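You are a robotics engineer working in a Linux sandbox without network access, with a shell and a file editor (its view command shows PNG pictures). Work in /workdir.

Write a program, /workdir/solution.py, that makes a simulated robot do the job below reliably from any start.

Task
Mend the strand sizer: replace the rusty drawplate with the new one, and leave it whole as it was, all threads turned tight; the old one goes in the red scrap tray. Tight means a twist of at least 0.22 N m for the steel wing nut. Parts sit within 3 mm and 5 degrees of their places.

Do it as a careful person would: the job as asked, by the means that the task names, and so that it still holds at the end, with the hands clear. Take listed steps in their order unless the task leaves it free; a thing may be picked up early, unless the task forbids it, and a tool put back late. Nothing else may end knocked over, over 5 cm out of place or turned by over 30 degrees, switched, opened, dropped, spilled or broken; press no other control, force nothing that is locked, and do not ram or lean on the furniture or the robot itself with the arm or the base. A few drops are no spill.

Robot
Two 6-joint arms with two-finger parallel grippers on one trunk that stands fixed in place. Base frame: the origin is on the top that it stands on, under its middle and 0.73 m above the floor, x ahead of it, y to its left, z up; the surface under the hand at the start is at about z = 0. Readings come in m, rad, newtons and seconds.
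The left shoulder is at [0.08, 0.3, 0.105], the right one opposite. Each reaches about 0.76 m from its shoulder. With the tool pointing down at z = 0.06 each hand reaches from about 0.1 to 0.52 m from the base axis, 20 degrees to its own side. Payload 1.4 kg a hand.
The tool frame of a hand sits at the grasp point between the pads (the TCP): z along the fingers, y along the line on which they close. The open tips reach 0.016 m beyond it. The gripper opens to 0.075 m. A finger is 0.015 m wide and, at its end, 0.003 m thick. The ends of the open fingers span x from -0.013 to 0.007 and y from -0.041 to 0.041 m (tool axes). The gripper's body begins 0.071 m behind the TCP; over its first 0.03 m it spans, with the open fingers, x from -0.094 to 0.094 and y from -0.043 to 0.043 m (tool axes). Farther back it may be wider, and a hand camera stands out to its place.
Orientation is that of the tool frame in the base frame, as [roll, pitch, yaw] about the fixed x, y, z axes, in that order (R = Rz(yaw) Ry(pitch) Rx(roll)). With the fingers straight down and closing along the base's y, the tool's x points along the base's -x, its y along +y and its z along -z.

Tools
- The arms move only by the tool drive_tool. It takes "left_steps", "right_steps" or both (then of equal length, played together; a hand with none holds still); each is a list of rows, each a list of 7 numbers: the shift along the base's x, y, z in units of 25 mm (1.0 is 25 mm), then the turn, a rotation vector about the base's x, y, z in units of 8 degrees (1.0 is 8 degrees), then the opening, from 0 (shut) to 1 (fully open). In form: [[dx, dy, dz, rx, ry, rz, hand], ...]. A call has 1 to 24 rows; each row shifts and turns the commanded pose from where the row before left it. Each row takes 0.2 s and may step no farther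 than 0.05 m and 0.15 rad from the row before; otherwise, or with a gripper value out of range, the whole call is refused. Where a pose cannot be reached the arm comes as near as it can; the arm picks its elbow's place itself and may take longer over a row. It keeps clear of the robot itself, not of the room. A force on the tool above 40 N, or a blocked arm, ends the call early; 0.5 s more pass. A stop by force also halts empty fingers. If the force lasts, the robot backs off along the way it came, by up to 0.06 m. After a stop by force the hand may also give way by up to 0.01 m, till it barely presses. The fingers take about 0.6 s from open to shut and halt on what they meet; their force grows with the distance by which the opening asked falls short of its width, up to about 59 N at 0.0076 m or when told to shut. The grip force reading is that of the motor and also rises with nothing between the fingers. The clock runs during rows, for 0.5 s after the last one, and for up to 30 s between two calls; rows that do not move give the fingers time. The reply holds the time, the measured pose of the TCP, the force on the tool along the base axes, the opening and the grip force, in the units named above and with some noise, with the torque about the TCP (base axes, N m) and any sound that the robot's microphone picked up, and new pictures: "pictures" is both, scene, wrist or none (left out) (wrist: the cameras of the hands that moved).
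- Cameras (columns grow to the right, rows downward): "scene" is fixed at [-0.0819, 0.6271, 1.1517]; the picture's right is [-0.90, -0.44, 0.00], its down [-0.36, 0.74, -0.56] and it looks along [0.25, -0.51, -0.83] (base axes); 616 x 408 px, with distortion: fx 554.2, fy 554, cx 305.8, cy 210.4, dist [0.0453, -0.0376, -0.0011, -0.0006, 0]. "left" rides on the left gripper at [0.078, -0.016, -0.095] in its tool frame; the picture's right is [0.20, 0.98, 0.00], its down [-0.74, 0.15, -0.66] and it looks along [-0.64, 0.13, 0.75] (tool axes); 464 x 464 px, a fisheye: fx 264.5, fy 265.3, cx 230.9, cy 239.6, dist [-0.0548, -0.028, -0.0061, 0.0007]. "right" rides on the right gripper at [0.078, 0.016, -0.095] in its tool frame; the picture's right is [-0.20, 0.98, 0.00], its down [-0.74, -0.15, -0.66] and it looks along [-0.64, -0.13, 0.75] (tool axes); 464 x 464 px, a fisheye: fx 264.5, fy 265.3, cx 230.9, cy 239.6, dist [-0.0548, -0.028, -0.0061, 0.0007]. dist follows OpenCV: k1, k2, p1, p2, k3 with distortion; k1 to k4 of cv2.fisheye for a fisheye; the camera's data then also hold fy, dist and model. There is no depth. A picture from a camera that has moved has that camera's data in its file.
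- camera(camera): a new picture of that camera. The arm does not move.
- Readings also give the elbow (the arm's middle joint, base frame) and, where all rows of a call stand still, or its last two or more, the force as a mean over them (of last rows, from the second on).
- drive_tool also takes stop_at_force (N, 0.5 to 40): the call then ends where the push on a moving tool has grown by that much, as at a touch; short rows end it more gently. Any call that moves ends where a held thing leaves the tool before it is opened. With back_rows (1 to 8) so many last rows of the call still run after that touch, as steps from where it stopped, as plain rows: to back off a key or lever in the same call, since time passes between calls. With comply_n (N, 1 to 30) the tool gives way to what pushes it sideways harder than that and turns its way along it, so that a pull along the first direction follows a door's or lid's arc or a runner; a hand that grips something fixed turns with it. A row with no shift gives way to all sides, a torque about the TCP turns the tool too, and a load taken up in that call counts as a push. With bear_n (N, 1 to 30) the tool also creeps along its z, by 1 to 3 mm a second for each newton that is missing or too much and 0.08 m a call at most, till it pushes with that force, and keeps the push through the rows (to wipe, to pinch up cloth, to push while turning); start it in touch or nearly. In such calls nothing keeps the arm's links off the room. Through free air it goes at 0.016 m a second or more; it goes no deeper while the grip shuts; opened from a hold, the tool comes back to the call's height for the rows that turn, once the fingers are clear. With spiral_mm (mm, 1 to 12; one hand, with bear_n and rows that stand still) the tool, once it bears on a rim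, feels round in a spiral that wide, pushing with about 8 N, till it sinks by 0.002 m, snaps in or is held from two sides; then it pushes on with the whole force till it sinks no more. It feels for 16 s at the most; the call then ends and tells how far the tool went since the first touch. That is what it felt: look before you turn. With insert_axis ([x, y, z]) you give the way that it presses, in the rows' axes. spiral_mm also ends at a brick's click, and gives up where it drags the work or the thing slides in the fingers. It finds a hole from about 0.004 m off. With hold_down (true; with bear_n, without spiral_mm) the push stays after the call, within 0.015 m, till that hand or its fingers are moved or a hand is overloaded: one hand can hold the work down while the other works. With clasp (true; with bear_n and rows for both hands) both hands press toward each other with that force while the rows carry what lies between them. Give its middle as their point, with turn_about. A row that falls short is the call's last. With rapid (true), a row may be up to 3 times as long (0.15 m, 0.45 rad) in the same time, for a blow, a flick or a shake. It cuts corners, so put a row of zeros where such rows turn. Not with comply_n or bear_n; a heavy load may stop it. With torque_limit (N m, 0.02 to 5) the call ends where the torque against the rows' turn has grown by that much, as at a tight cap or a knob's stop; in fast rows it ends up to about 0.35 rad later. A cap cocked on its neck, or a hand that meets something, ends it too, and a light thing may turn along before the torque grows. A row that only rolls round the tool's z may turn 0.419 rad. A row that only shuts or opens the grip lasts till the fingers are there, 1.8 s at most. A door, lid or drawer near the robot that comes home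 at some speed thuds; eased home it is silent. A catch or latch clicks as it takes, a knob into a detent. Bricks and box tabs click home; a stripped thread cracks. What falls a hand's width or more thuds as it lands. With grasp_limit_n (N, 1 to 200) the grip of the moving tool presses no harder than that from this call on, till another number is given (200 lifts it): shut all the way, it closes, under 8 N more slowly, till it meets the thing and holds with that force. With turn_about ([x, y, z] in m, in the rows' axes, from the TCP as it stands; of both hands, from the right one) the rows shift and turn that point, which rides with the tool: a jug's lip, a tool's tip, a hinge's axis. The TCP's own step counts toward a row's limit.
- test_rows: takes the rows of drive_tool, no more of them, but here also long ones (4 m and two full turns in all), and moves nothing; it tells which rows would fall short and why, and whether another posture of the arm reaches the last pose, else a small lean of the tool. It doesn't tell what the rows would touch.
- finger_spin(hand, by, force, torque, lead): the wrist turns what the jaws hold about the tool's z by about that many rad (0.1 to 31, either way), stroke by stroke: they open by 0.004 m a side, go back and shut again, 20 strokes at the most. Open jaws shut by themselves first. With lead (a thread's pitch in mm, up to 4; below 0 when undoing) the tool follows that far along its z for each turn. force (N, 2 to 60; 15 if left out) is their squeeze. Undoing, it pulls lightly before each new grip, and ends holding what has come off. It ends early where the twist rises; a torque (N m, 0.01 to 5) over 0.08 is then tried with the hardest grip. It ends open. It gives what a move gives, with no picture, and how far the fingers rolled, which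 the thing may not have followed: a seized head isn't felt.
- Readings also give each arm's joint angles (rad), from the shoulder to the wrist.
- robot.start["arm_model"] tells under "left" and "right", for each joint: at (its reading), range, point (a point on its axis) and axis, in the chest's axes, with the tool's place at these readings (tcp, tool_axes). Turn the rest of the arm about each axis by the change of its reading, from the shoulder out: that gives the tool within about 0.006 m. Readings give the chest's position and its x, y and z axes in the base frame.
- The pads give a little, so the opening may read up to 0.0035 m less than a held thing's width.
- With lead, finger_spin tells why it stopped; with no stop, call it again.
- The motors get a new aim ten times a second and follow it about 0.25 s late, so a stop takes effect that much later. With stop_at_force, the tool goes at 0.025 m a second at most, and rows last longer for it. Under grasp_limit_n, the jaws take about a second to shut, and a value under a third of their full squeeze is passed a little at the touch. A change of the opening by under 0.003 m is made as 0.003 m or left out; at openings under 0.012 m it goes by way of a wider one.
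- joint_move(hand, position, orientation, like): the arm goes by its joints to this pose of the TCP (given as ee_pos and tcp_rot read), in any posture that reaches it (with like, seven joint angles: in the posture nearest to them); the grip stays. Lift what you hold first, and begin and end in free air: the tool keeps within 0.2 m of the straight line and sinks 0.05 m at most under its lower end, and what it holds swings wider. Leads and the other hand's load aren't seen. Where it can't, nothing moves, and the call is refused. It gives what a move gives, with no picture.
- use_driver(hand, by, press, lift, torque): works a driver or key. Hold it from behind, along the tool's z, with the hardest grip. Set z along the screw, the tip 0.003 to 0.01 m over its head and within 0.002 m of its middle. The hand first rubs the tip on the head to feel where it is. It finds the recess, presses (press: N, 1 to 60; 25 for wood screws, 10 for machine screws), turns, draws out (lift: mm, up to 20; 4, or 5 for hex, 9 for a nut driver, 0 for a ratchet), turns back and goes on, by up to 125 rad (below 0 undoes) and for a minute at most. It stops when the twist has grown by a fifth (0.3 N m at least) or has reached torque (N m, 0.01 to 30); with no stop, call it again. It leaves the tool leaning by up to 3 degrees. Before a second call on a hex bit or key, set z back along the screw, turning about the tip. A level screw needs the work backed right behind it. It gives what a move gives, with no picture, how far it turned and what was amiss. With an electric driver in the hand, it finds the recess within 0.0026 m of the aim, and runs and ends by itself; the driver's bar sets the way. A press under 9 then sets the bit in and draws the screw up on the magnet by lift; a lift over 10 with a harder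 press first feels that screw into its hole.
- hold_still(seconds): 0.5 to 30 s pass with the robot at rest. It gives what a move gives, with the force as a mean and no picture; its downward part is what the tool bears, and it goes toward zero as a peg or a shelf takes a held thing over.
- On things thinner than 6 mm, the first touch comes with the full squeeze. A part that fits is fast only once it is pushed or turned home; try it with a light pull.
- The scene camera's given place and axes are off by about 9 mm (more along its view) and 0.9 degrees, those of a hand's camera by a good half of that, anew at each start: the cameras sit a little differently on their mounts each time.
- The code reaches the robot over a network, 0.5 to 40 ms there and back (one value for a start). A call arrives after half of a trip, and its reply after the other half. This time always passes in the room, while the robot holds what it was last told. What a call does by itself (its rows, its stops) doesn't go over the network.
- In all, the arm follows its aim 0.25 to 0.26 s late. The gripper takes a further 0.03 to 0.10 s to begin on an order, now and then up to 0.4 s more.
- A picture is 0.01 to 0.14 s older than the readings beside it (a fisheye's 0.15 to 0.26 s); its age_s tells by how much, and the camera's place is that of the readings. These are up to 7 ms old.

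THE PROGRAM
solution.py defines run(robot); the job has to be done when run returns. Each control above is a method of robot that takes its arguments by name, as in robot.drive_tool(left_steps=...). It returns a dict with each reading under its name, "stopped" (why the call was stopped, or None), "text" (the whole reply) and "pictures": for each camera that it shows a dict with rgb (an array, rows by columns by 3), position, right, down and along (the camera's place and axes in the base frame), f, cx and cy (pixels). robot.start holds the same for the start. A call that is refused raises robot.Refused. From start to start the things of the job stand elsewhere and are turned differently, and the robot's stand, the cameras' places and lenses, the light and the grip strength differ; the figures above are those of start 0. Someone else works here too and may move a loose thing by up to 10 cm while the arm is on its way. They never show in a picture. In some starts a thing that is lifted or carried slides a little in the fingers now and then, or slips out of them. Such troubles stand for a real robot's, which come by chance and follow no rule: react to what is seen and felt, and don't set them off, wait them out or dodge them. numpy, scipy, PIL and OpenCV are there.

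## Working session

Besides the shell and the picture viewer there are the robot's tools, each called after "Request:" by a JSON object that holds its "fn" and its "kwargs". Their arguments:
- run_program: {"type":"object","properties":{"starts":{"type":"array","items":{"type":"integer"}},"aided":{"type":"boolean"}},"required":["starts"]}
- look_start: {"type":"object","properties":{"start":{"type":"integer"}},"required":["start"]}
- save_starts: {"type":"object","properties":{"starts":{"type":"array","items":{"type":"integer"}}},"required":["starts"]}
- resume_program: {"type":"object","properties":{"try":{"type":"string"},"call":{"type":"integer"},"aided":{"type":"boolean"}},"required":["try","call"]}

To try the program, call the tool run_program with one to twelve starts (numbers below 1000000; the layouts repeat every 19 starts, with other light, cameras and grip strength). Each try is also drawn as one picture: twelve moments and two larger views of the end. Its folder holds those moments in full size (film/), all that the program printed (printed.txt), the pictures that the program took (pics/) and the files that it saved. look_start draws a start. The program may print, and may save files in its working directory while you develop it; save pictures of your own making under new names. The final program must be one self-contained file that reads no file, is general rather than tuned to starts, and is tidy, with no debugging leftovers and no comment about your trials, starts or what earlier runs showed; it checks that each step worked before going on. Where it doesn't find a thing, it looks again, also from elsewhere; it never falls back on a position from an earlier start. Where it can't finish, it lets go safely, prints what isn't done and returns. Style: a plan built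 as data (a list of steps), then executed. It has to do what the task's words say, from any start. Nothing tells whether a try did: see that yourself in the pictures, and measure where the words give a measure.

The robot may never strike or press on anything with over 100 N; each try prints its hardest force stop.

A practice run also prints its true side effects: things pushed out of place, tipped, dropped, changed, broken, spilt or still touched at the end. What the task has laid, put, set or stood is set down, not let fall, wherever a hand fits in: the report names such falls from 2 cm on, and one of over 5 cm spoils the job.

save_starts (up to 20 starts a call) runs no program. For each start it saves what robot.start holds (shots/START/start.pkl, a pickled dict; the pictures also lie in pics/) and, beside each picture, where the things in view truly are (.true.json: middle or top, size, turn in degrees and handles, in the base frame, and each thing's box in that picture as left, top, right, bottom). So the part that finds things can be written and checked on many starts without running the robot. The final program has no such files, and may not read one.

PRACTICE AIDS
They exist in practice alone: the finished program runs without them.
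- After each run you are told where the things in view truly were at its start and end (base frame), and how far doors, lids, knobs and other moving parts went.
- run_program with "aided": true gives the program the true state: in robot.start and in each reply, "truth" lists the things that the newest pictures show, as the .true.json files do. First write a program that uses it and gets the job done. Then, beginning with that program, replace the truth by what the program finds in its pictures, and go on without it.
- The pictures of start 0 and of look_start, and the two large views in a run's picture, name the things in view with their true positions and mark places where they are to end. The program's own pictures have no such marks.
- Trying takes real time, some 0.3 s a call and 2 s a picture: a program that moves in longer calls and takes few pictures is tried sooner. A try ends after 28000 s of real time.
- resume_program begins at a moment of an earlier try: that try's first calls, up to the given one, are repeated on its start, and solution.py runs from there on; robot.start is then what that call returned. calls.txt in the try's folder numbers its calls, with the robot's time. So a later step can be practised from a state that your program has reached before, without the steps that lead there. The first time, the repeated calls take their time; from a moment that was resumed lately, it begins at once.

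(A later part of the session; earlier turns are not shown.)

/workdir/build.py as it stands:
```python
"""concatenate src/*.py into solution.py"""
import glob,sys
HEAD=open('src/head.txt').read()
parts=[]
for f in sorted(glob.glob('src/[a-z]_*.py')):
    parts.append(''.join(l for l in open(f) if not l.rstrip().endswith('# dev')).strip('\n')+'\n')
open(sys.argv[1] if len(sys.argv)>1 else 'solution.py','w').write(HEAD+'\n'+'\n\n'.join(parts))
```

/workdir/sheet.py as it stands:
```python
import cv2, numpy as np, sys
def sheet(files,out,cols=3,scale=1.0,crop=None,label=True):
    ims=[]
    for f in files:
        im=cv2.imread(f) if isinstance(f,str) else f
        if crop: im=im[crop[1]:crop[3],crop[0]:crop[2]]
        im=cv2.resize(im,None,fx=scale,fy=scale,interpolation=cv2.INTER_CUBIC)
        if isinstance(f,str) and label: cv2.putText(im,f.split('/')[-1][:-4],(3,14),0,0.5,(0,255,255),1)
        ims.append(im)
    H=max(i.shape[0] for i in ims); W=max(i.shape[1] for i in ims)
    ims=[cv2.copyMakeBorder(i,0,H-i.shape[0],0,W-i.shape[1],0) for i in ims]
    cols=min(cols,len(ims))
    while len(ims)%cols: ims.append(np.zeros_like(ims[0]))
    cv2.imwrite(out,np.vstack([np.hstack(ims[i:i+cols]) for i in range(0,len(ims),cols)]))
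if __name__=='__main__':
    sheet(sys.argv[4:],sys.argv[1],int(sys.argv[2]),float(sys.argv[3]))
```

```bash
cd /workdir && python3 build.py && cp solution.py tmp/solution_052.py && rm -rf tmp/src_052 && cp -r src tmp/src_052 && diff solution.py tmp/solution_047.py; awk 'length>120' solution.py; python3 -c "import solution; print(len(solution.PLAN))"; grep -n "open(\"\|open('\|pickle\|truth\|DEBUG\|# dev\|import " solution.py; grep -n "print(" solution.py
```

```text
458,459c458
< # The tray is known by its silhouette alone, so the rim is bevelled: its inner and outer edges look alike.
< TRAY_HULL = [(chamfered(57.7, 83, 1, 7) + chamfered(60.1, 84.6, 28, 7) + chamfered(59.6, 84.1, 28.5, 7), "red")]
---
> TRAY_HULL = [(chamfered(57.7, 83, 1, 7) + chamfered(60.1, 84.6, 28, 7), "red")]
597c596
<     grasps = [Grasp(downward(EZ * 19.5 * MM, yaw * DEG), 21.4 * MM) for yaw in range(0, 360, 30)]
---
>     grasps = [Grasp(downward(EZ * 18.5 * MM, yaw * DEG), 21.4 * MM) for yaw in range(0, 360, 30)]
14
7:from contextlib import suppress
8:from copy import copy
9:from itertools import chain, product
11:import cv2
12:import numpy as np
13:from scipy.spatial import ConvexHull
14:from scipy.spatial.transform import Rotation
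2122:                print(f"Trouble: {trouble}")
2158:            print("Not done:", "; ".join(left))
2160:    print("The sizer is mended, and the rusty plate lies in the scrap tray.")
```

Request:
{"fn": "run_program", "kwargs": {"starts": [271,272,273,274,275,276,277,278,279,280,281,282]}}

```text
start 271: the program ran to its end; ended at 977 s after 628 calls; force stops 0; side effects: none; picture: runs/052_start271/film.png
truly, at the start (base frame, m): new drawplate middle [0.28, -0.24, 0.034], turned -90.0 degrees; green clamp bar middle [0.28, 0.01, 0.088], turned -90.0 degrees; brass collar middle [0.28, 0.084, 0.103], turned -90.0 degrees; brass collar middle [0.28, -0.064, 0.103], turned -90.0 degrees; steel wing nut middle [0.28, 0.084, 0.122], turned -90.0 degrees; steel wing nut middle [0.28, -0.064, 0.122], turned -90.0 degrees; rusty drawplate middle [0.28, 0.01, 0.052], turned -90.0 degrees; sizer scrap top [0.3, 0.27, 0.004], turned -90.0 degrees; red scrap tray middle [0.3, 0.27, 0.015], turned -90.0 degrees; leaflet middle [0.594, 0.038, 0.133], turned -100.0 degrees
truly, at the end (base frame, m): new drawplate middle [0.28, 0.009, 0.052], turned -90.0 degrees; green clamp bar middle [0.28, 0.01, 0.088], turned -90.0 degrees; brass collar middle [0.279, 0.084, 0.103], turned -55.0 degrees; brass collar middle [0.279, -0.064, 0.103], turned -135.0 degrees; steel wing nut middle [0.28, 0.084, 0.122], turned 18.0 degrees; steel wing nut middle [0.28, -0.064, 0.122], turned -86.0 degrees; rusty drawplate middle [0.283, 0.268, 0.005], turned -92.0 degrees; sizer scrap top [0.3, 0.27, 0.004], turned -90.0 degrees; red scrap tray middle [0.3, 0.27, 0.015], turned -90.0 degrees; leaflet middle [0.594, 0.038, 0.133], turned -100.0 degrees
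Trouble: something is in the way of the right wing nut
Trouble: the left collar is not where it was
The sizer is mended, and the rusty plate lies in the scrap tray.

start 272: the program ran to its end; ended at 920 s after 563 calls; force stops 0; side effects: none; picture: runs/052_start272/film.png
truly, at the start (base frame, m): new drawplate middle [0.23, -0.29, 0.034], turned -90.0 degrees; green clamp bar middle [0.23, -0.04, 0.088], turned -90.0 degrees; brass collar middle [0.23, 0.034, 0.103], turned -90.0 degrees; brass collar middle [0.23, -0.114, 0.103], turned -90.0 degrees; steel wing nut middle [0.23, 0.034, 0.122], turned -90.0 degrees; steel wing nut middle [0.23, -0.114, 0.122], turned -90.0 degrees; rusty drawplate middle [0.23, -0.04, 0.052], turned -90.0 degrees; sizer scrap top [0.25, 0.22, 0.004], turned -90.0 degrees; red scrap tray middle [0.25, 0.22, 0.015], turned -90.0 degrees; leaflet middle [0.502, -0.111, 0.133], turned -74.0 degrees; narrow key stave middle [0.335, 0.72, 0.073], turned 180.0 degrees
truly, at the end (base frame, m): new drawplate middle [0.23, -0.041, 0.052], turned -90.0 degrees; green clamp bar middle [0.23, -0.041, 0.088], turned -90.0 degrees; brass collar middle [0.23, 0.034, 0.103], turned -28.0 degrees; brass collar middle [0.23, -0.113, 0.103], turned -130.0 degrees; steel wing nut middle [0.23, 0.034, 0.122], turned 8.0 degrees; steel wing nut middle [0.23, -0.114, 0.122], turned -80.0 degrees; rusty drawplate middle [0.226, 0.228, 0.005], turned -88.0 degrees; sizer scrap top [0.25, 0.22, 0.004], turned -90.0 degrees; red scrap tray middle [0.25, 0.22, 0.015], turned -90.0 degrees; leaflet middle [0.502, -0.111, 0.133], turned -74.0 degrees; narrow key stave middle [0.335, 0.72, 0.073], turned 180.0 degrees
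The sizer is mended, and the rusty plate lies in the scrap tray.

start 273: the program ran to its end; ended at 879 s after 572 calls; force stops 0; side effects: none; picture: runs/052_start273/film.png
truly, at the start (base frame, m): new drawplate middle [0.23, -0.34, 0.034], turned -90.0 degrees; green clamp bar middle [0.23, -0.09, 0.088], turned -90.0 degrees; brass collar middle [0.23, -0.016, 0.103], turned -90.0 degrees; brass collar middle [0.23, -0.164, 0.103], turned -90.0 degrees; steel wing nut middle [0.23, -0.016, 0.122], turned -90.0 degrees; steel wing nut middle [0.23, -0.164, 0.122], turned -90.0 degrees; rusty drawplate middle [0.23, -0.09, 0.052], turned -90.0 degrees; sizer scrap top [0.25, 0.17, 0.004], turned -90.0 degrees; red scrap tray middle [0.25, 0.17, 0.015], turned -90.0 degrees; leaflet middle [0.493, -0.006, 0.133], turned -101.0 degrees; narrow key stave middle [0.335, 0.67, 0.073], turned 180.0 degrees
truly, at the end (base frame, m): new drawplate middle [0.23, -0.09, 0.052], turned -90.0 degrees; green clamp bar middle [0.23, -0.091, 0.088], turned -90.0 degrees; brass collar middle [0.23, -0.017, 0.103], turned -153.0 degrees; brass collar middle [0.23, -0.164, 0.103], turned -133.0 degrees; steel wing nut middle [0.23, -0.016, 0.122], turned -68.0 degrees; steel wing nut middle [0.23, -0.164, 0.122], turned -90.0 degrees; rusty drawplate middle [0.222, 0.174, 0.005], turned -90.0 degrees; sizer scrap top [0.25, 0.17, 0.004], turned -90.0 degrees; red scrap tray middle [0.25, 0.17, 0.015], turned -90.0 degrees; narrow key stave middle [0.335, 0.67, 0.073], turned 180.0 degrees; leaflet middle [0.493, -0.006, 0.133], turned -101.0 degrees
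Trouble: the right collar has slipped out of the fingers
The sizer is mended, and the rusty plate lies in the scrap tray.

start 274: the program ran to its end; ended at 936 s after 594 calls; force stops 0; side effects: none; picture: runs/052_start274/film.png
truly, at the start (base frame, m): new drawplate middle [0.28, -0.29, 0.034], turned -90.0 degrees; green clamp bar middle [0.28, -0.04, 0.088], turned -90.0 degrees; brass collar middle [0.28, 0.034, 0.103], turned -90.0 degrees; brass collar middle [0.28, -0.114, 0.103], turned -90.0 degrees; steel wing nut middle [0.28, 0.034, 0.122], turned -90.0 degrees; steel wing nut middle [0.28, -0.114, 0.122], turned -90.0 degrees; rusty drawplate middle [0.28, -0.04, 0.052], turned -90.0 degrees; sizer scrap top [0.3, 0.22, 0.004], turned -90.0 degrees; red scrap tray middle [0.3, 0.22, 0.015], turned -90.0 degrees; leaflet middle [0.545, -0.004, 0.133], turned -79.0 degrees; narrow key stave middle [0.385, 0.72, 0.073], turned 180.0 degrees
truly, at the end (base frame, m): new drawplate middle [0.28, -0.041, 0.052], turned -90.0 degrees; green clamp bar middle [0.279, -0.04, 0.088], turned -90.0 degrees; brass collar middle [0.279, 0.034, 0.103], turned -82.0 degrees; brass collar middle [0.279, -0.114, 0.103], turned -110.0 degrees; steel wing nut middle [0.28, 0.034, 0.122], turned 14.0 degrees; steel wing nut middle [0.28, -0.114, 0.122], turned -90.0 degrees; rusty drawplate middle [0.283, 0.219, 0.005], turned -93.0 degrees; sizer scrap top [0.3, 0.22, 0.004], turned -90.0 degrees; red scrap tray middle [0.3, 0.22, 0.015], turned -90.0 degrees; narrow key stave middle [0.385, 0.72, 0.073], turned 180.0 degrees; leaflet middle [0.545, -0.004, 0.133], turned -79.0 degrees
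Trouble: the left wing nut is not where it was
The sizer is mended, and the rusty plate lies in the scrap tray.

start 275: the program ran to its end; ended at 1357 s after 756 calls; force stops 0; side effects: none; picture: runs/052_start275/film.png
truly, at the start (base frame, m): new drawplate middle [0.28, -0.19, 0.034], turned -90.0 degrees; green clamp bar middle [0.28, 0.06, 0.088], turned -90.0 degrees; brass collar middle [0.28, 0.134, 0.103], turned -90.0 degrees; brass collar middle [0.28, -0.014, 0.103], turned -90.0 degrees; steel wing nut middle [0.28, 0.134, 0.122], turned -90.0 degrees; steel wing nut middle [0.28, -0.014, 0.122], turned -90.0 degrees; rusty drawplate middle [0.28, 0.06, 0.052], turned -90.0 degrees; sizer scrap top [0.3, 0.32, 0.004], turned -90.0 degrees; red scrap tray middle [0.3, 0.32, 0.015], turned -90.0 degrees; leaflet middle [0.565, 0.17, 0.133], turned -74.0 degrees
truly, at the end (base frame, m): new drawplate middle [0.28, 0.06, 0.052], turned -90.0 degrees; green clamp bar middle [0.279, 0.059, 0.088], turned -90.0 degrees; brass collar middle [0.279, 0.134, 0.103], turned -69.0 degrees; brass collar middle [0.279, -0.014, 0.103], turned -148.0 degrees; steel wing nut middle [0.28, 0.134, 0.122], turned 10.0 degrees; steel wing nut middle [0.28, -0.014, 0.122], turned -76.0 degrees; rusty drawplate middle [0.284, 0.321, 0.005], turned 90.0 degrees; sizer scrap top [0.3, 0.32, 0.004], turned -90.0 degrees; red scrap tray middle [0.3, 0.32, 0.015], turned -90.0 degrees; leaflet middle [0.565, 0.17, 0.133], turned -74.0 degrees
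Trouble: the right collar has slipped out of the fingers
Trouble: the new plate is not where it was
Trouble: the new plate is not where it was
Trouble: no hand gets at the new plate
Trouble: the new plate is not where it was
Trouble: the new plate is not where it was
Trouble: no hand gets at the new plate
Trouble: the right collar is not where it was
The sizer is mended, and the rusty plate lies in the scrap tray.

start 276: the program ran to its end; ended at 926 s after 605 calls; force stops 0; side effects: none; picture: runs/052_start276/film.png
truly, at the start (base frame, m): new drawplate middle [0.28, -0.29, 0.034], turned -90.0 degrees; green clamp bar middle [0.28, -0.04, 0.088], turned -90.0 degrees; brass collar middle [0.28, 0.034, 0.103], turned -90.0 degrees; brass collar middle [0.28, -0.114, 0.103], turned -90.0 degrees; steel wing nut middle [0.28, 0.034, 0.122], turned -90.0 degrees; steel wing nut middle [0.28, -0.114, 0.122], turned -90.0 degrees; rusty drawplate middle [0.28, -0.04, 0.052], turned -90.0 degrees; sizer scrap top [0.3, 0.22, 0.004], turned -90.0 degrees; red scrap tray middle [0.3, 0.22, 0.015], turned -90.0 degrees; leaflet middle [0.542, -0.168, 0.133], turned -95.0 degrees; narrow key stave middle [0.385, 0.72, 0.073], turned 180.0 degrees
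truly, at the end (base frame, m): new drawplate middle [0.28, -0.04, 0.052], turned -90.0 degrees; green clamp bar middle [0.28, -0.041, 0.088], turned -90.0 degrees; brass collar middle [0.281, 0.034, 0.103], turned -51.0 degrees; brass collar middle [0.279, -0.113, 0.103], turned -79.0 degrees; steel wing nut middle [0.28, 0.034, 0.122], turned 0.0 degrees; steel wing nut middle [0.28, -0.114, 0.122], turned -89.0 degrees; rusty drawplate middle [0.285, 0.22, 0.005], turned -89.0 degrees; sizer scrap top [0.3, 0.22, 0.004], turned -90.0 degrees; red scrap tray middle [0.3, 0.22, 0.015], turned -90.0 degrees; leaflet middle [0.542, -0.168, 0.133], turned -95.0 degrees
Trouble: the clamp bar is not where it was
The sizer is mended, and the rusty plate lies in the scrap tray.

start 277: the program ran to its end; ended at 1213 s after 856 calls; force stops 0; side effects: none; picture: runs/052_start277/film.png
truly, at the start (base frame, m): new drawplate middle [0.18, -0.39, 0.034], turned -90.0 degrees; green clamp bar middle [0.18, -0.14, 0.088], turned -90.0 degrees; brass collar middle [0.18, -0.066, 0.103], turned -90.0 degrees; brass collar middle [0.18, -0.214, 0.103], turned -90.0 degrees; steel wing nut middle [0.18, -0.066, 0.122], turned -90.0 degrees; steel wing nut middle [0.18, -0.214, 0.122], turned -90.0 degrees; rusty drawplate middle [0.18, -0.14, 0.052], turned -90.0 degrees; sizer scrap top [0.2, 0.12, 0.004], turned -90.0 degrees; leaflet middle [0.429, -0.275, 0.133], turned -82.0 degrees; red scrap tray middle [0.2, 0.12, 0.015], turned -90.0 degrees; narrow key stave middle [0.285, 0.62, 0.073], turned 180.0 degrees; narrow key stave middle [0.285, 0.715, 0.073], turned 180.0 degrees
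truly, at the end (base frame, m): new drawplate middle [0.18, -0.14, 0.052], turned -90.0 degrees; green clamp bar middle [0.179, -0.141, 0.088], turned -90.0 degrees; brass collar middle [0.179, -0.067, 0.103], turned -132.0 degrees; brass collar middle [0.179, -0.215, 0.103], turned -144.0 degrees; steel wing nut middle [0.18, -0.066, 0.122], turned -56.0 degrees; steel wing nut middle [0.18, -0.214, 0.122], turned -79.0 degrees; rusty drawplate middle [0.183, 0.123, 0.005], turned -90.0 degrees; sizer scrap top [0.2, 0.12, 0.004], turned -90.0 degrees; leaflet middle [0.429, -0.275, 0.133], turned -82.0 degrees; red scrap tray middle [0.2, 0.12, 0.015], turned -90.0 degrees
Trouble: the right wing nut is not where it was
Trouble: the left collar is not where it was
Trouble: the left wing nut does not catch its thread
The sizer is mended, and the rusty plate lies in the scrap tray.

start 278: the program ran to its end; ended at 923 s after 564 calls; force stops 0; side effects: none; picture: runs/052_start278/film.png
truly, at the start (base frame, m): new drawplate middle [0.23, -0.29, 0.034], turned -90.0 degrees; green clamp bar middle [0.23, -0.04, 0.088], turned -90.0 degrees; brass collar middle [0.23, 0.034, 0.103], turned -90.0 degrees; brass collar middle [0.23, -0.114, 0.103], turned -90.0 degrees; steel wing nut middle [0.23, 0.034, 0.122], turned -90.0 degrees; steel wing nut middle [0.23, -0.114, 0.122], turned -90.0 degrees; rusty drawplate middle [0.23, -0.04, 0.052], turned -90.0 degrees; sizer scrap top [0.25, 0.22, 0.004], turned -90.0 degrees; leaflet middle [0.49, -0.154, 0.133], turned -70.0 degrees; red scrap tray middle [0.25, 0.22, 0.015], turned -90.0 degrees; narrow key stave middle [0.335, 0.72, 0.073], turned 180.0 degrees
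truly, at the end (base frame, m): new drawplate middle [0.23, -0.04, 0.052], turned -90.0 degrees; green clamp bar middle [0.23, -0.041, 0.088], turned -90.0 degrees; brass collar middle [0.229, 0.034, 0.103], turned -60.0 degrees; brass collar middle [0.23, -0.115, 0.103], turned -131.0 degrees; steel wing nut middle [0.23, 0.034, 0.122], turned 3.0 degrees; steel wing nut middle [0.23, -0.114, 0.122], turned -76.0 degrees; rusty drawplate middle [0.231, 0.219, 0.005], turned -90.0 degrees; sizer scrap top [0.25, 0.22, 0.004], turned -90.0 degrees; red scrap tray middle [0.25, 0.22, 0.015], turned -90.0 degrees; leaflet middle [0.49, -0.154, 0.133], turned -70.0 degrees
The sizer is mended, and the rusty plate lies in the scrap tray.

start 279: the program ran to its end; ended at 861 s after 569 calls; force stops 0; side effects: none; picture: runs/052_start279/film.png
truly, at the start (base frame, m): new drawplate middle [0.23, -0.39, 0.034], turned -90.0 degrees; green clamp bar middle [0.23, -0.14, 0.088], turned -90.0 degrees; brass collar middle [0.23, -0.066, 0.103], turned -90.0 degrees; brass collar middle [0.23, -0.214, 0.103], turned -90.0 degrees; steel wing nut middle [0.23, -0.066, 0.122], turned -90.0 degrees; steel wing nut middle [0.23, -0.214, 0.122], turned -90.0 degrees; rusty drawplate middle [0.23, -0.14, 0.052], turned -90.0 degrees; sizer scrap top [0.25, 0.12, 0.004], turned -90.0 degrees; leaflet middle [0.497, -0.22, 0.133], turned -79.0 degrees; red scrap tray middle [0.25, 0.12, 0.015], turned -90.0 degrees; narrow key stave middle [0.335, 0.62, 0.073], turned 180.0 degrees
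truly, at the end (base frame, m): new drawplate middle [0.23, -0.14, 0.052], turned -90.0 degrees; green clamp bar middle [0.229, -0.14, 0.088], turned -90.0 degrees; brass collar middle [0.229, -0.066, 0.103], turned -125.0 degrees; brass collar middle [0.23, -0.215, 0.103], turned -153.0 degrees; steel wing nut middle [0.23, -0.066, 0.122], turned -72.0 degrees; steel wing nut middle [0.23, -0.214, 0.122], turned 78.0 degrees; rusty drawplate middle [0.234, 0.118, 0.005], turned -91.0 degrees; sizer scrap top [0.25, 0.12, 0.004], turned -90.0 degrees; red scrap tray middle [0.25, 0.12, 0.015], turned -90.0 degrees; leaflet middle [0.497, -0.22, 0.133], turned -79.0 degrees
The sizer is mended, and the rusty plate lies in the scrap tray.

start 280: the program ran to its end; ended at 1095 s after 650 calls; force stops 0; side effects: none; picture: runs/052_start280/film.png
truly, at the start (base frame, m): new drawplate middle [0.23, -0.29, 0.034], turned -90.0 degrees; green clamp bar middle [0.23, -0.04, 0.088], turned -90.0 degrees; brass collar middle [0.23, 0.034, 0.103], turned -90.0 degrees; brass collar middle [0.23, -0.114, 0.103], turned -90.0 degrees; steel wing nut middle [0.23, 0.034, 0.122], turned -90.0 degrees; steel wing nut middle [0.23, -0.114, 0.122], turned -90.0 degrees; rusty drawplate middle [0.23, -0.04, 0.052], turned -90.0 degrees; sizer scrap top [0.25, 0.22, 0.004], turned -90.0 degrees; red scrap tray middle [0.25, 0.22, 0.015], turned -90.0 degrees; leaflet middle [0.488, -0.02, 0.133], turned -99.0 degrees; narrow key stave middle [0.335, 0.72, 0.073], turned 180.0 degrees
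truly, at the end (base frame, m): new drawplate middle [0.23, -0.039, 0.052], turned -90.0 degrees; green clamp bar middle [0.229, -0.04, 0.088], turned -90.0 degrees; brass collar middle [0.229, 0.034, 0.103], turned -88.0 degrees; brass collar middle [0.229, -0.114, 0.103], turned 22.0 degrees; steel wing nut middle [0.23, 0.034, 0.122], turned 3.0 degrees; steel wing nut middle [0.23, -0.114, 0.122], turned -64.0 degrees; rusty drawplate middle [0.233, 0.22, 0.005], turned -89.0 degrees; sizer scrap top [0.25, 0.22, 0.004], turned -90.0 degrees; red scrap tray middle [0.25, 0.22, 0.015], turned -90.0 degrees; leaflet middle [0.488, -0.02, 0.133], turned -99.0 degrees; narrow key stave middle [0.335, 0.72, 0.073], turned 180.0 degrees
Trouble: the rusty plate is not where it was
The sizer is mended, and the rusty plate lies in the scrap tray.

start 281: the program ran to its end; ended at 824 s after 545 calls; force stops 0; side effects: none; picture: runs/052_start281/film.png
truly, at the start (base frame, m): new drawplate middle [0.23, -0.34, 0.034], turned -90.0 degrees; green clamp bar middle [0.23, -0.09, 0.088], turned -90.0 degrees; brass collar middle [0.23, -0.016, 0.103], turned -90.0 degrees; brass collar middle [0.23, -0.164, 0.103], turned -90.0 degrees; steel wing nut middle [0.23, -0.016, 0.122], turned -90.0 degrees; steel wing nut middle [0.23, -0.164, 0.122], turned -90.0 degrees; rusty drawplate middle [0.23, -0.09, 0.052], turned -90.0 degrees; sizer scrap top [0.25, 0.17, 0.004], turned -90.0 degrees; red scrap tray middle [0.25, 0.17, 0.015], turned -90.0 degrees; leaflet middle [0.514, -0.013, 0.133], turned -96.0 degrees; narrow key stave middle [0.335, 0.67, 0.073], turned 180.0 degrees
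truly, at the end (base frame, m): new drawplate middle [0.23, -0.091, 0.052], turned -90.0 degrees; green clamp bar middle [0.231, -0.089, 0.088], turned -90.0 degrees; brass collar middle [0.23, -0.017, 0.103], turned -89.0 degrees; brass collar middle [0.229, -0.164, 0.103], turned -142.0 degrees; steel wing nut middle [0.23, -0.016, 0.122], turned -71.0 degrees; steel wing nut middle [0.23, -0.164, 0.122], turned -89.0 degrees; rusty drawplate middle [0.229, 0.171, 0.005], turned -91.0 degrees; sizer scrap top [0.25, 0.17, 0.004], turned -90.0 degrees; red scrap tray middle [0.25, 0.17, 0.015], turned -90.0 degrees; leaflet middle [0.514, -0.013, 0.133], turned -96.0 degrees
The sizer is mended, and the rusty plate lies in the scrap tray.

start 282: the program ran to its end; ended at 863 s after 567 calls; force stops 0; side effects: none; picture: runs/052_start282/film.png
truly, at the start (base frame, m): new drawplate middle [0.23, -0.29, 0.034], turned -90.0 degrees; green clamp bar middle [0.23, -0.04, 0.088], turned -90.0 degrees; steel wing nut middle [0.23, 0.034, 0.122], turned -90.0 degrees; steel wing nut middle [0.23, -0.114, 0.122], turned -90.0 degrees; rusty drawplate middle [0.23, -0.04, 0.052], turned -90.0 degrees; sizer scrap top [0.25, 0.22, 0.004], turned -90.0 degrees; red scrap tray middle [0.25, 0.22, 0.015], turned -90.0 degrees; leaflet middle [0.576, -0.048, 0.133], turned -77.0 degrees; narrow key stave middle [0.335, 0.72, 0.073], turned 180.0 degrees
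truly, at the end (base frame, m): new drawplate middle [0.23, -0.04, 0.052], turned -90.0 degrees; green clamp bar middle [0.23, -0.041, 0.088], turned -90.0 degrees; brass collar middle [0.23, 0.035, 0.103], turned -57.0 degrees; brass collar middle [0.231, -0.114, 0.103], turned -79.0 degrees; steel wing nut middle [0.23, 0.034, 0.122], turned -8.0 degrees; steel wing nut middle [0.23, -0.114, 0.122], turned -76.0 degrees; rusty drawplate middle [0.234, 0.222, 0.005], turned -86.0 degrees; sizer scrap top [0.25, 0.22, 0.004], turned -90.0 degrees; red scrap tray middle [0.25, 0.22, 0.015], turned -90.0 degrees; narrow key stave middle [0.335, 0.72, 0.073], turned 180.0 degrees; leaflet middle [0.576, -0.048, 0.133], turned -77.0 degrees
The sizer is mended, and the rusty plate lies in the scrap tray.
```

```bash
cd /workdir && cmp solution.py tmp/solution_052.py && echo "solution.py = 052"; for s in 275 280; do ls runs/052_start$s/pics/*.png | xargs -n1 basename | sed 's/.png//' | tr '\n' ' '; echo; echo; done
```

```text
solution.py = 052
000_left 000_right 000_scene 006_scene 010_left 014_left 018_left 025_right 027_right 031_right 036_right 040_right 107_right 111_right 119_right 126_left 130_left 190_left 193_left 202_left 206_left 208_left 213_left 217_left 224_left 231_right 234_right 238_right 242_right 251_right 253_right 255_right 259_right 263_right 267_right 274_left 277_left 281_left 287_left 294_left 300_left 303_left 308_left 310_left 312_left 318_left 326_left 333_right 338_right 340_right 342_right 346_right 348_right 350_right 353_right 355_right 357_right 362_right 368_right 370_right 372_right 375_right 377_right 380_right 383_right 385_right 387_right 393_right 395_right 397_right 400_right 402_right 404_right 408_right 410_right 412_right 416_right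 423_right 425_right 427_right 430_right 432_right 434_right 437_right 439_right 441_right 446_right 452_right 454_right 456_right 459_right 461_right 463_right 466_right 469_right 471_right 476_right 478_right 480_right 483_right 486_right 488_right 491_right 493_right 495_right 499_right 503_right 506_right 509_right 513_right 517_right 519_right 528_right 534_right 548_right 559_left 561_left 565_left 569_left 571_left 583_left 590_right 596_right 598_right 600_right 603_right 605_right 607_right 611_right 613_right 617_right 620_right 622_right 635_right 641_left 644_left 648_left 651_left 654_left 662_left 666_left 669_left 674_left 677_left 679_left 738_left 744_right 747_right 751_right 754_right 757_right 813_right 

000_left 000_right 000_scene 006_scene 010_left 012_left 015_left 021_right 023_right 026_right 031_right 033_right 097_right 101_right 109_right 116_left 120_left 178_left 182_left 189_left 194_left 196_left 200_left 206_left 214_left 223_right 225_right 229_right 233_right 241_right 245_right 248_right 252_right 262_right 269_right 281_left 284_left 289_left 291_left 294_left 303_left 311_left 316_left 319_left 321_left 324_left 326_left 328_left 332_left 334_left 336_left 341_right 343_right 345_right 350_right 352_right 354_right 360_left 362_left 364_left 368_left 370_left 372_left 376_left 380_left 383_left 385_left 388_left 396_left 403_right 406_right 409_right 411_right 420_right 423_right 425_right 439_right 458_right 461_right 465_right 469_right 471_right 483_right 488_right 490_right 496_right 500_right 503_right 514_right 526_left 529_left 533_left 537_left 539_left 550_left 554_left 557_left 561_left 564_left 569_left 625_left 633_right 636_right 640_right 643_right 645_right 701_right 
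```

View /workdir/runs/052_start275/film.png

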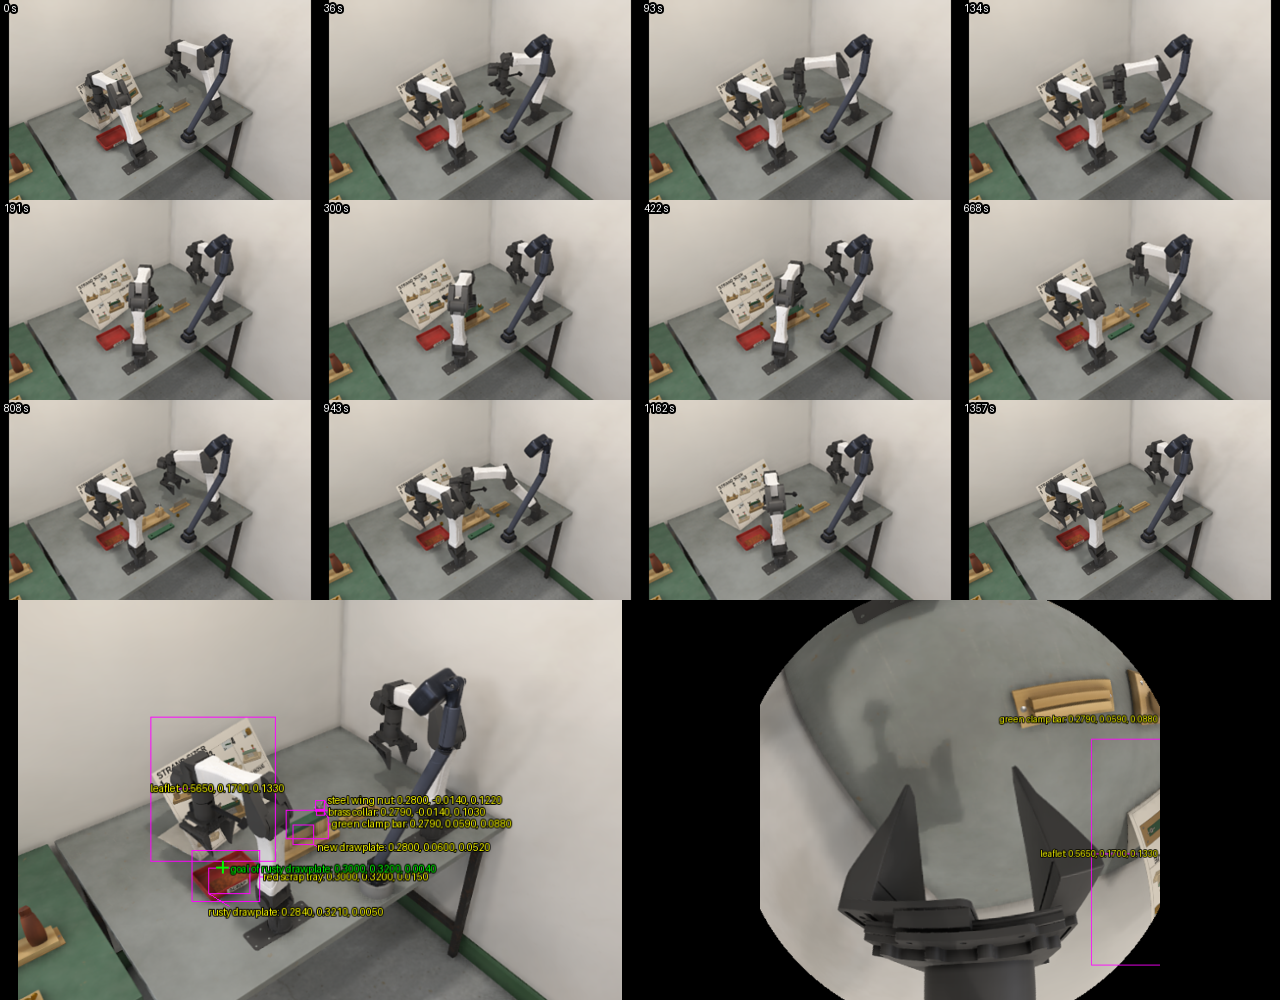

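```bash
cd /workdir && cmp solution.py tmp/solution_052.py && echo same && wc -l solution.py && cat runs/052_start275/printed.txt | head -80; ls runs/052_start275/pics | wc -l
```

```text
same
2160 solution.py
Trouble: the right collar has slipped out of the fingers
Trouble: the new plate is not where it was
Trouble: the new plate is not where it was
Trouble: no hand gets at the new plate
Trouble: the new plate is not where it was
Trouble: the new plate is not where it was
Trouble: no hand gets at the new plate
Trouble: the right collar is not where it was
The sizer is mended, and the rusty plate lies in the scrap tray.
304
```

```bash
cd /workdir && export OMP_NUM_THREADS=1 OPENBLAS_NUM_THREADS=1 && timeout 120 python3 sheet.py tmp/s275_rack.png 4 0.8 $(for n in 333 338 340 342 362 368 383 416 446 476 499 503; do echo runs/052_start275/pics/${n}_right.png; done) && ls -la tmp/s275_rack.png
```

```text
-rw-r--r-- 1 agent agent 2438491 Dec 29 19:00 tmp/s275_rack.png
```

View /workdir/tmp/s275_rack.png

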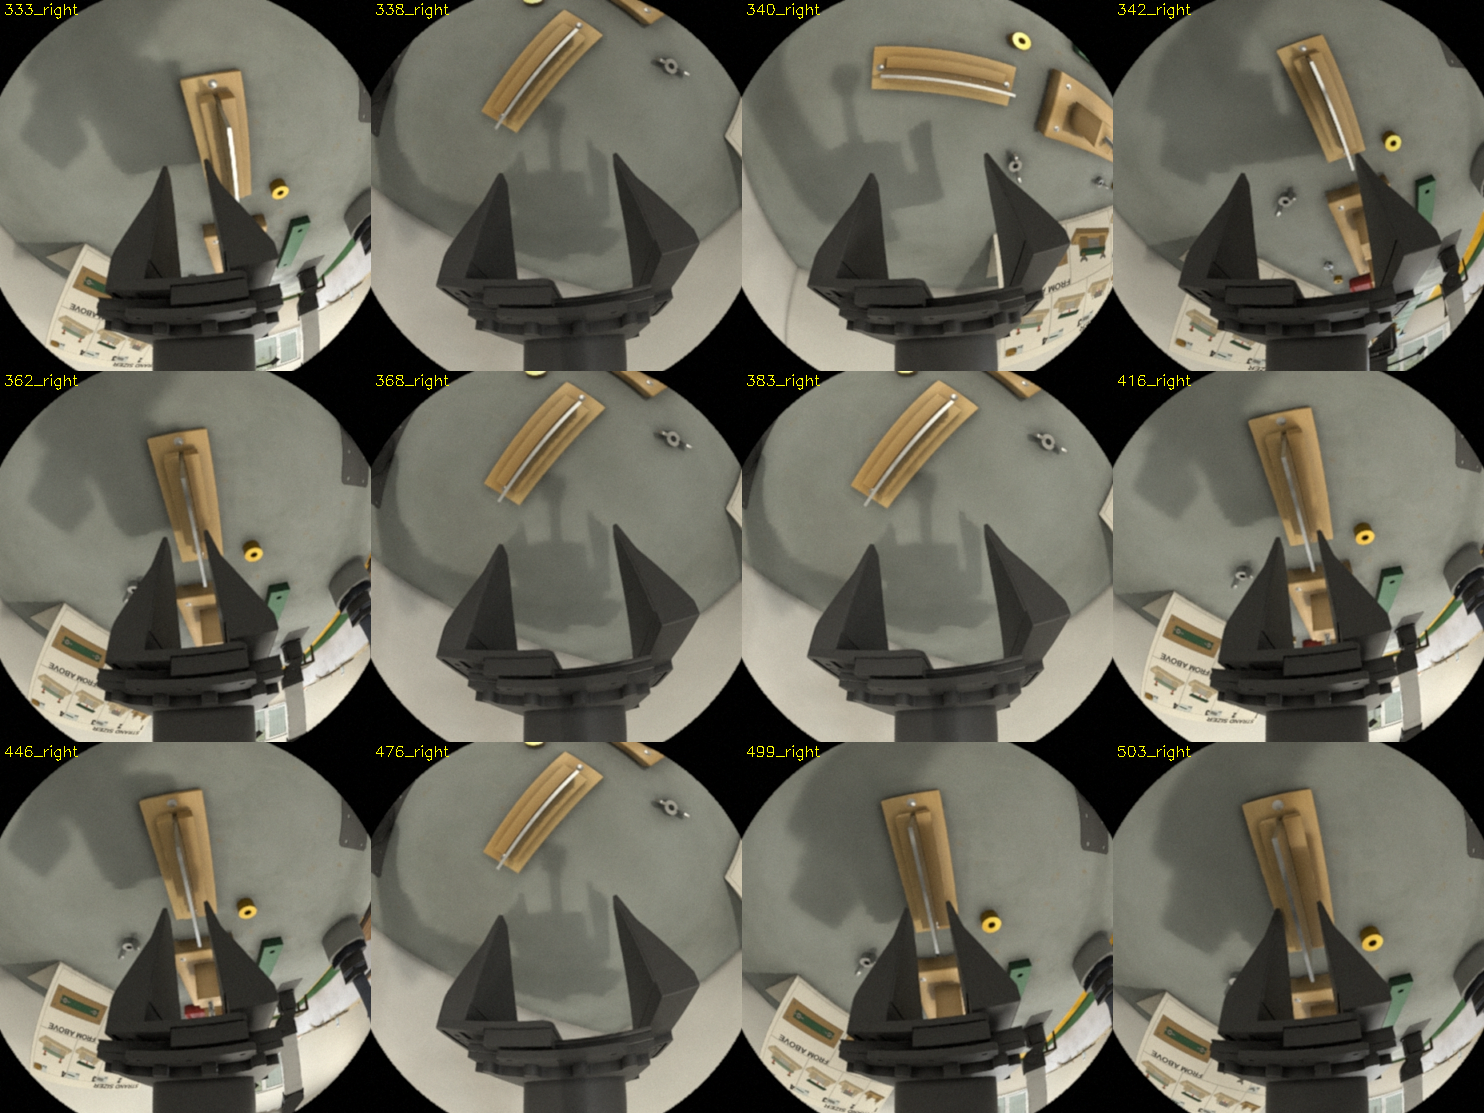

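```bash
cd /workdir && wc -l src/* && grep -n "not where it was\|no hand gets at" -r src/
```

```text
      0 src/__pycache__
    102 src/a_geom.py
     74 src/b_solids.py
    240 src/c_view.py
    196 src/d_things.py
    287 src/e_arm.py
    389 src/f_bench.py
    882 src/g_job.py
      5 src/head.txt
   2175 totalwc: src/__pycache__: Is a directory
```

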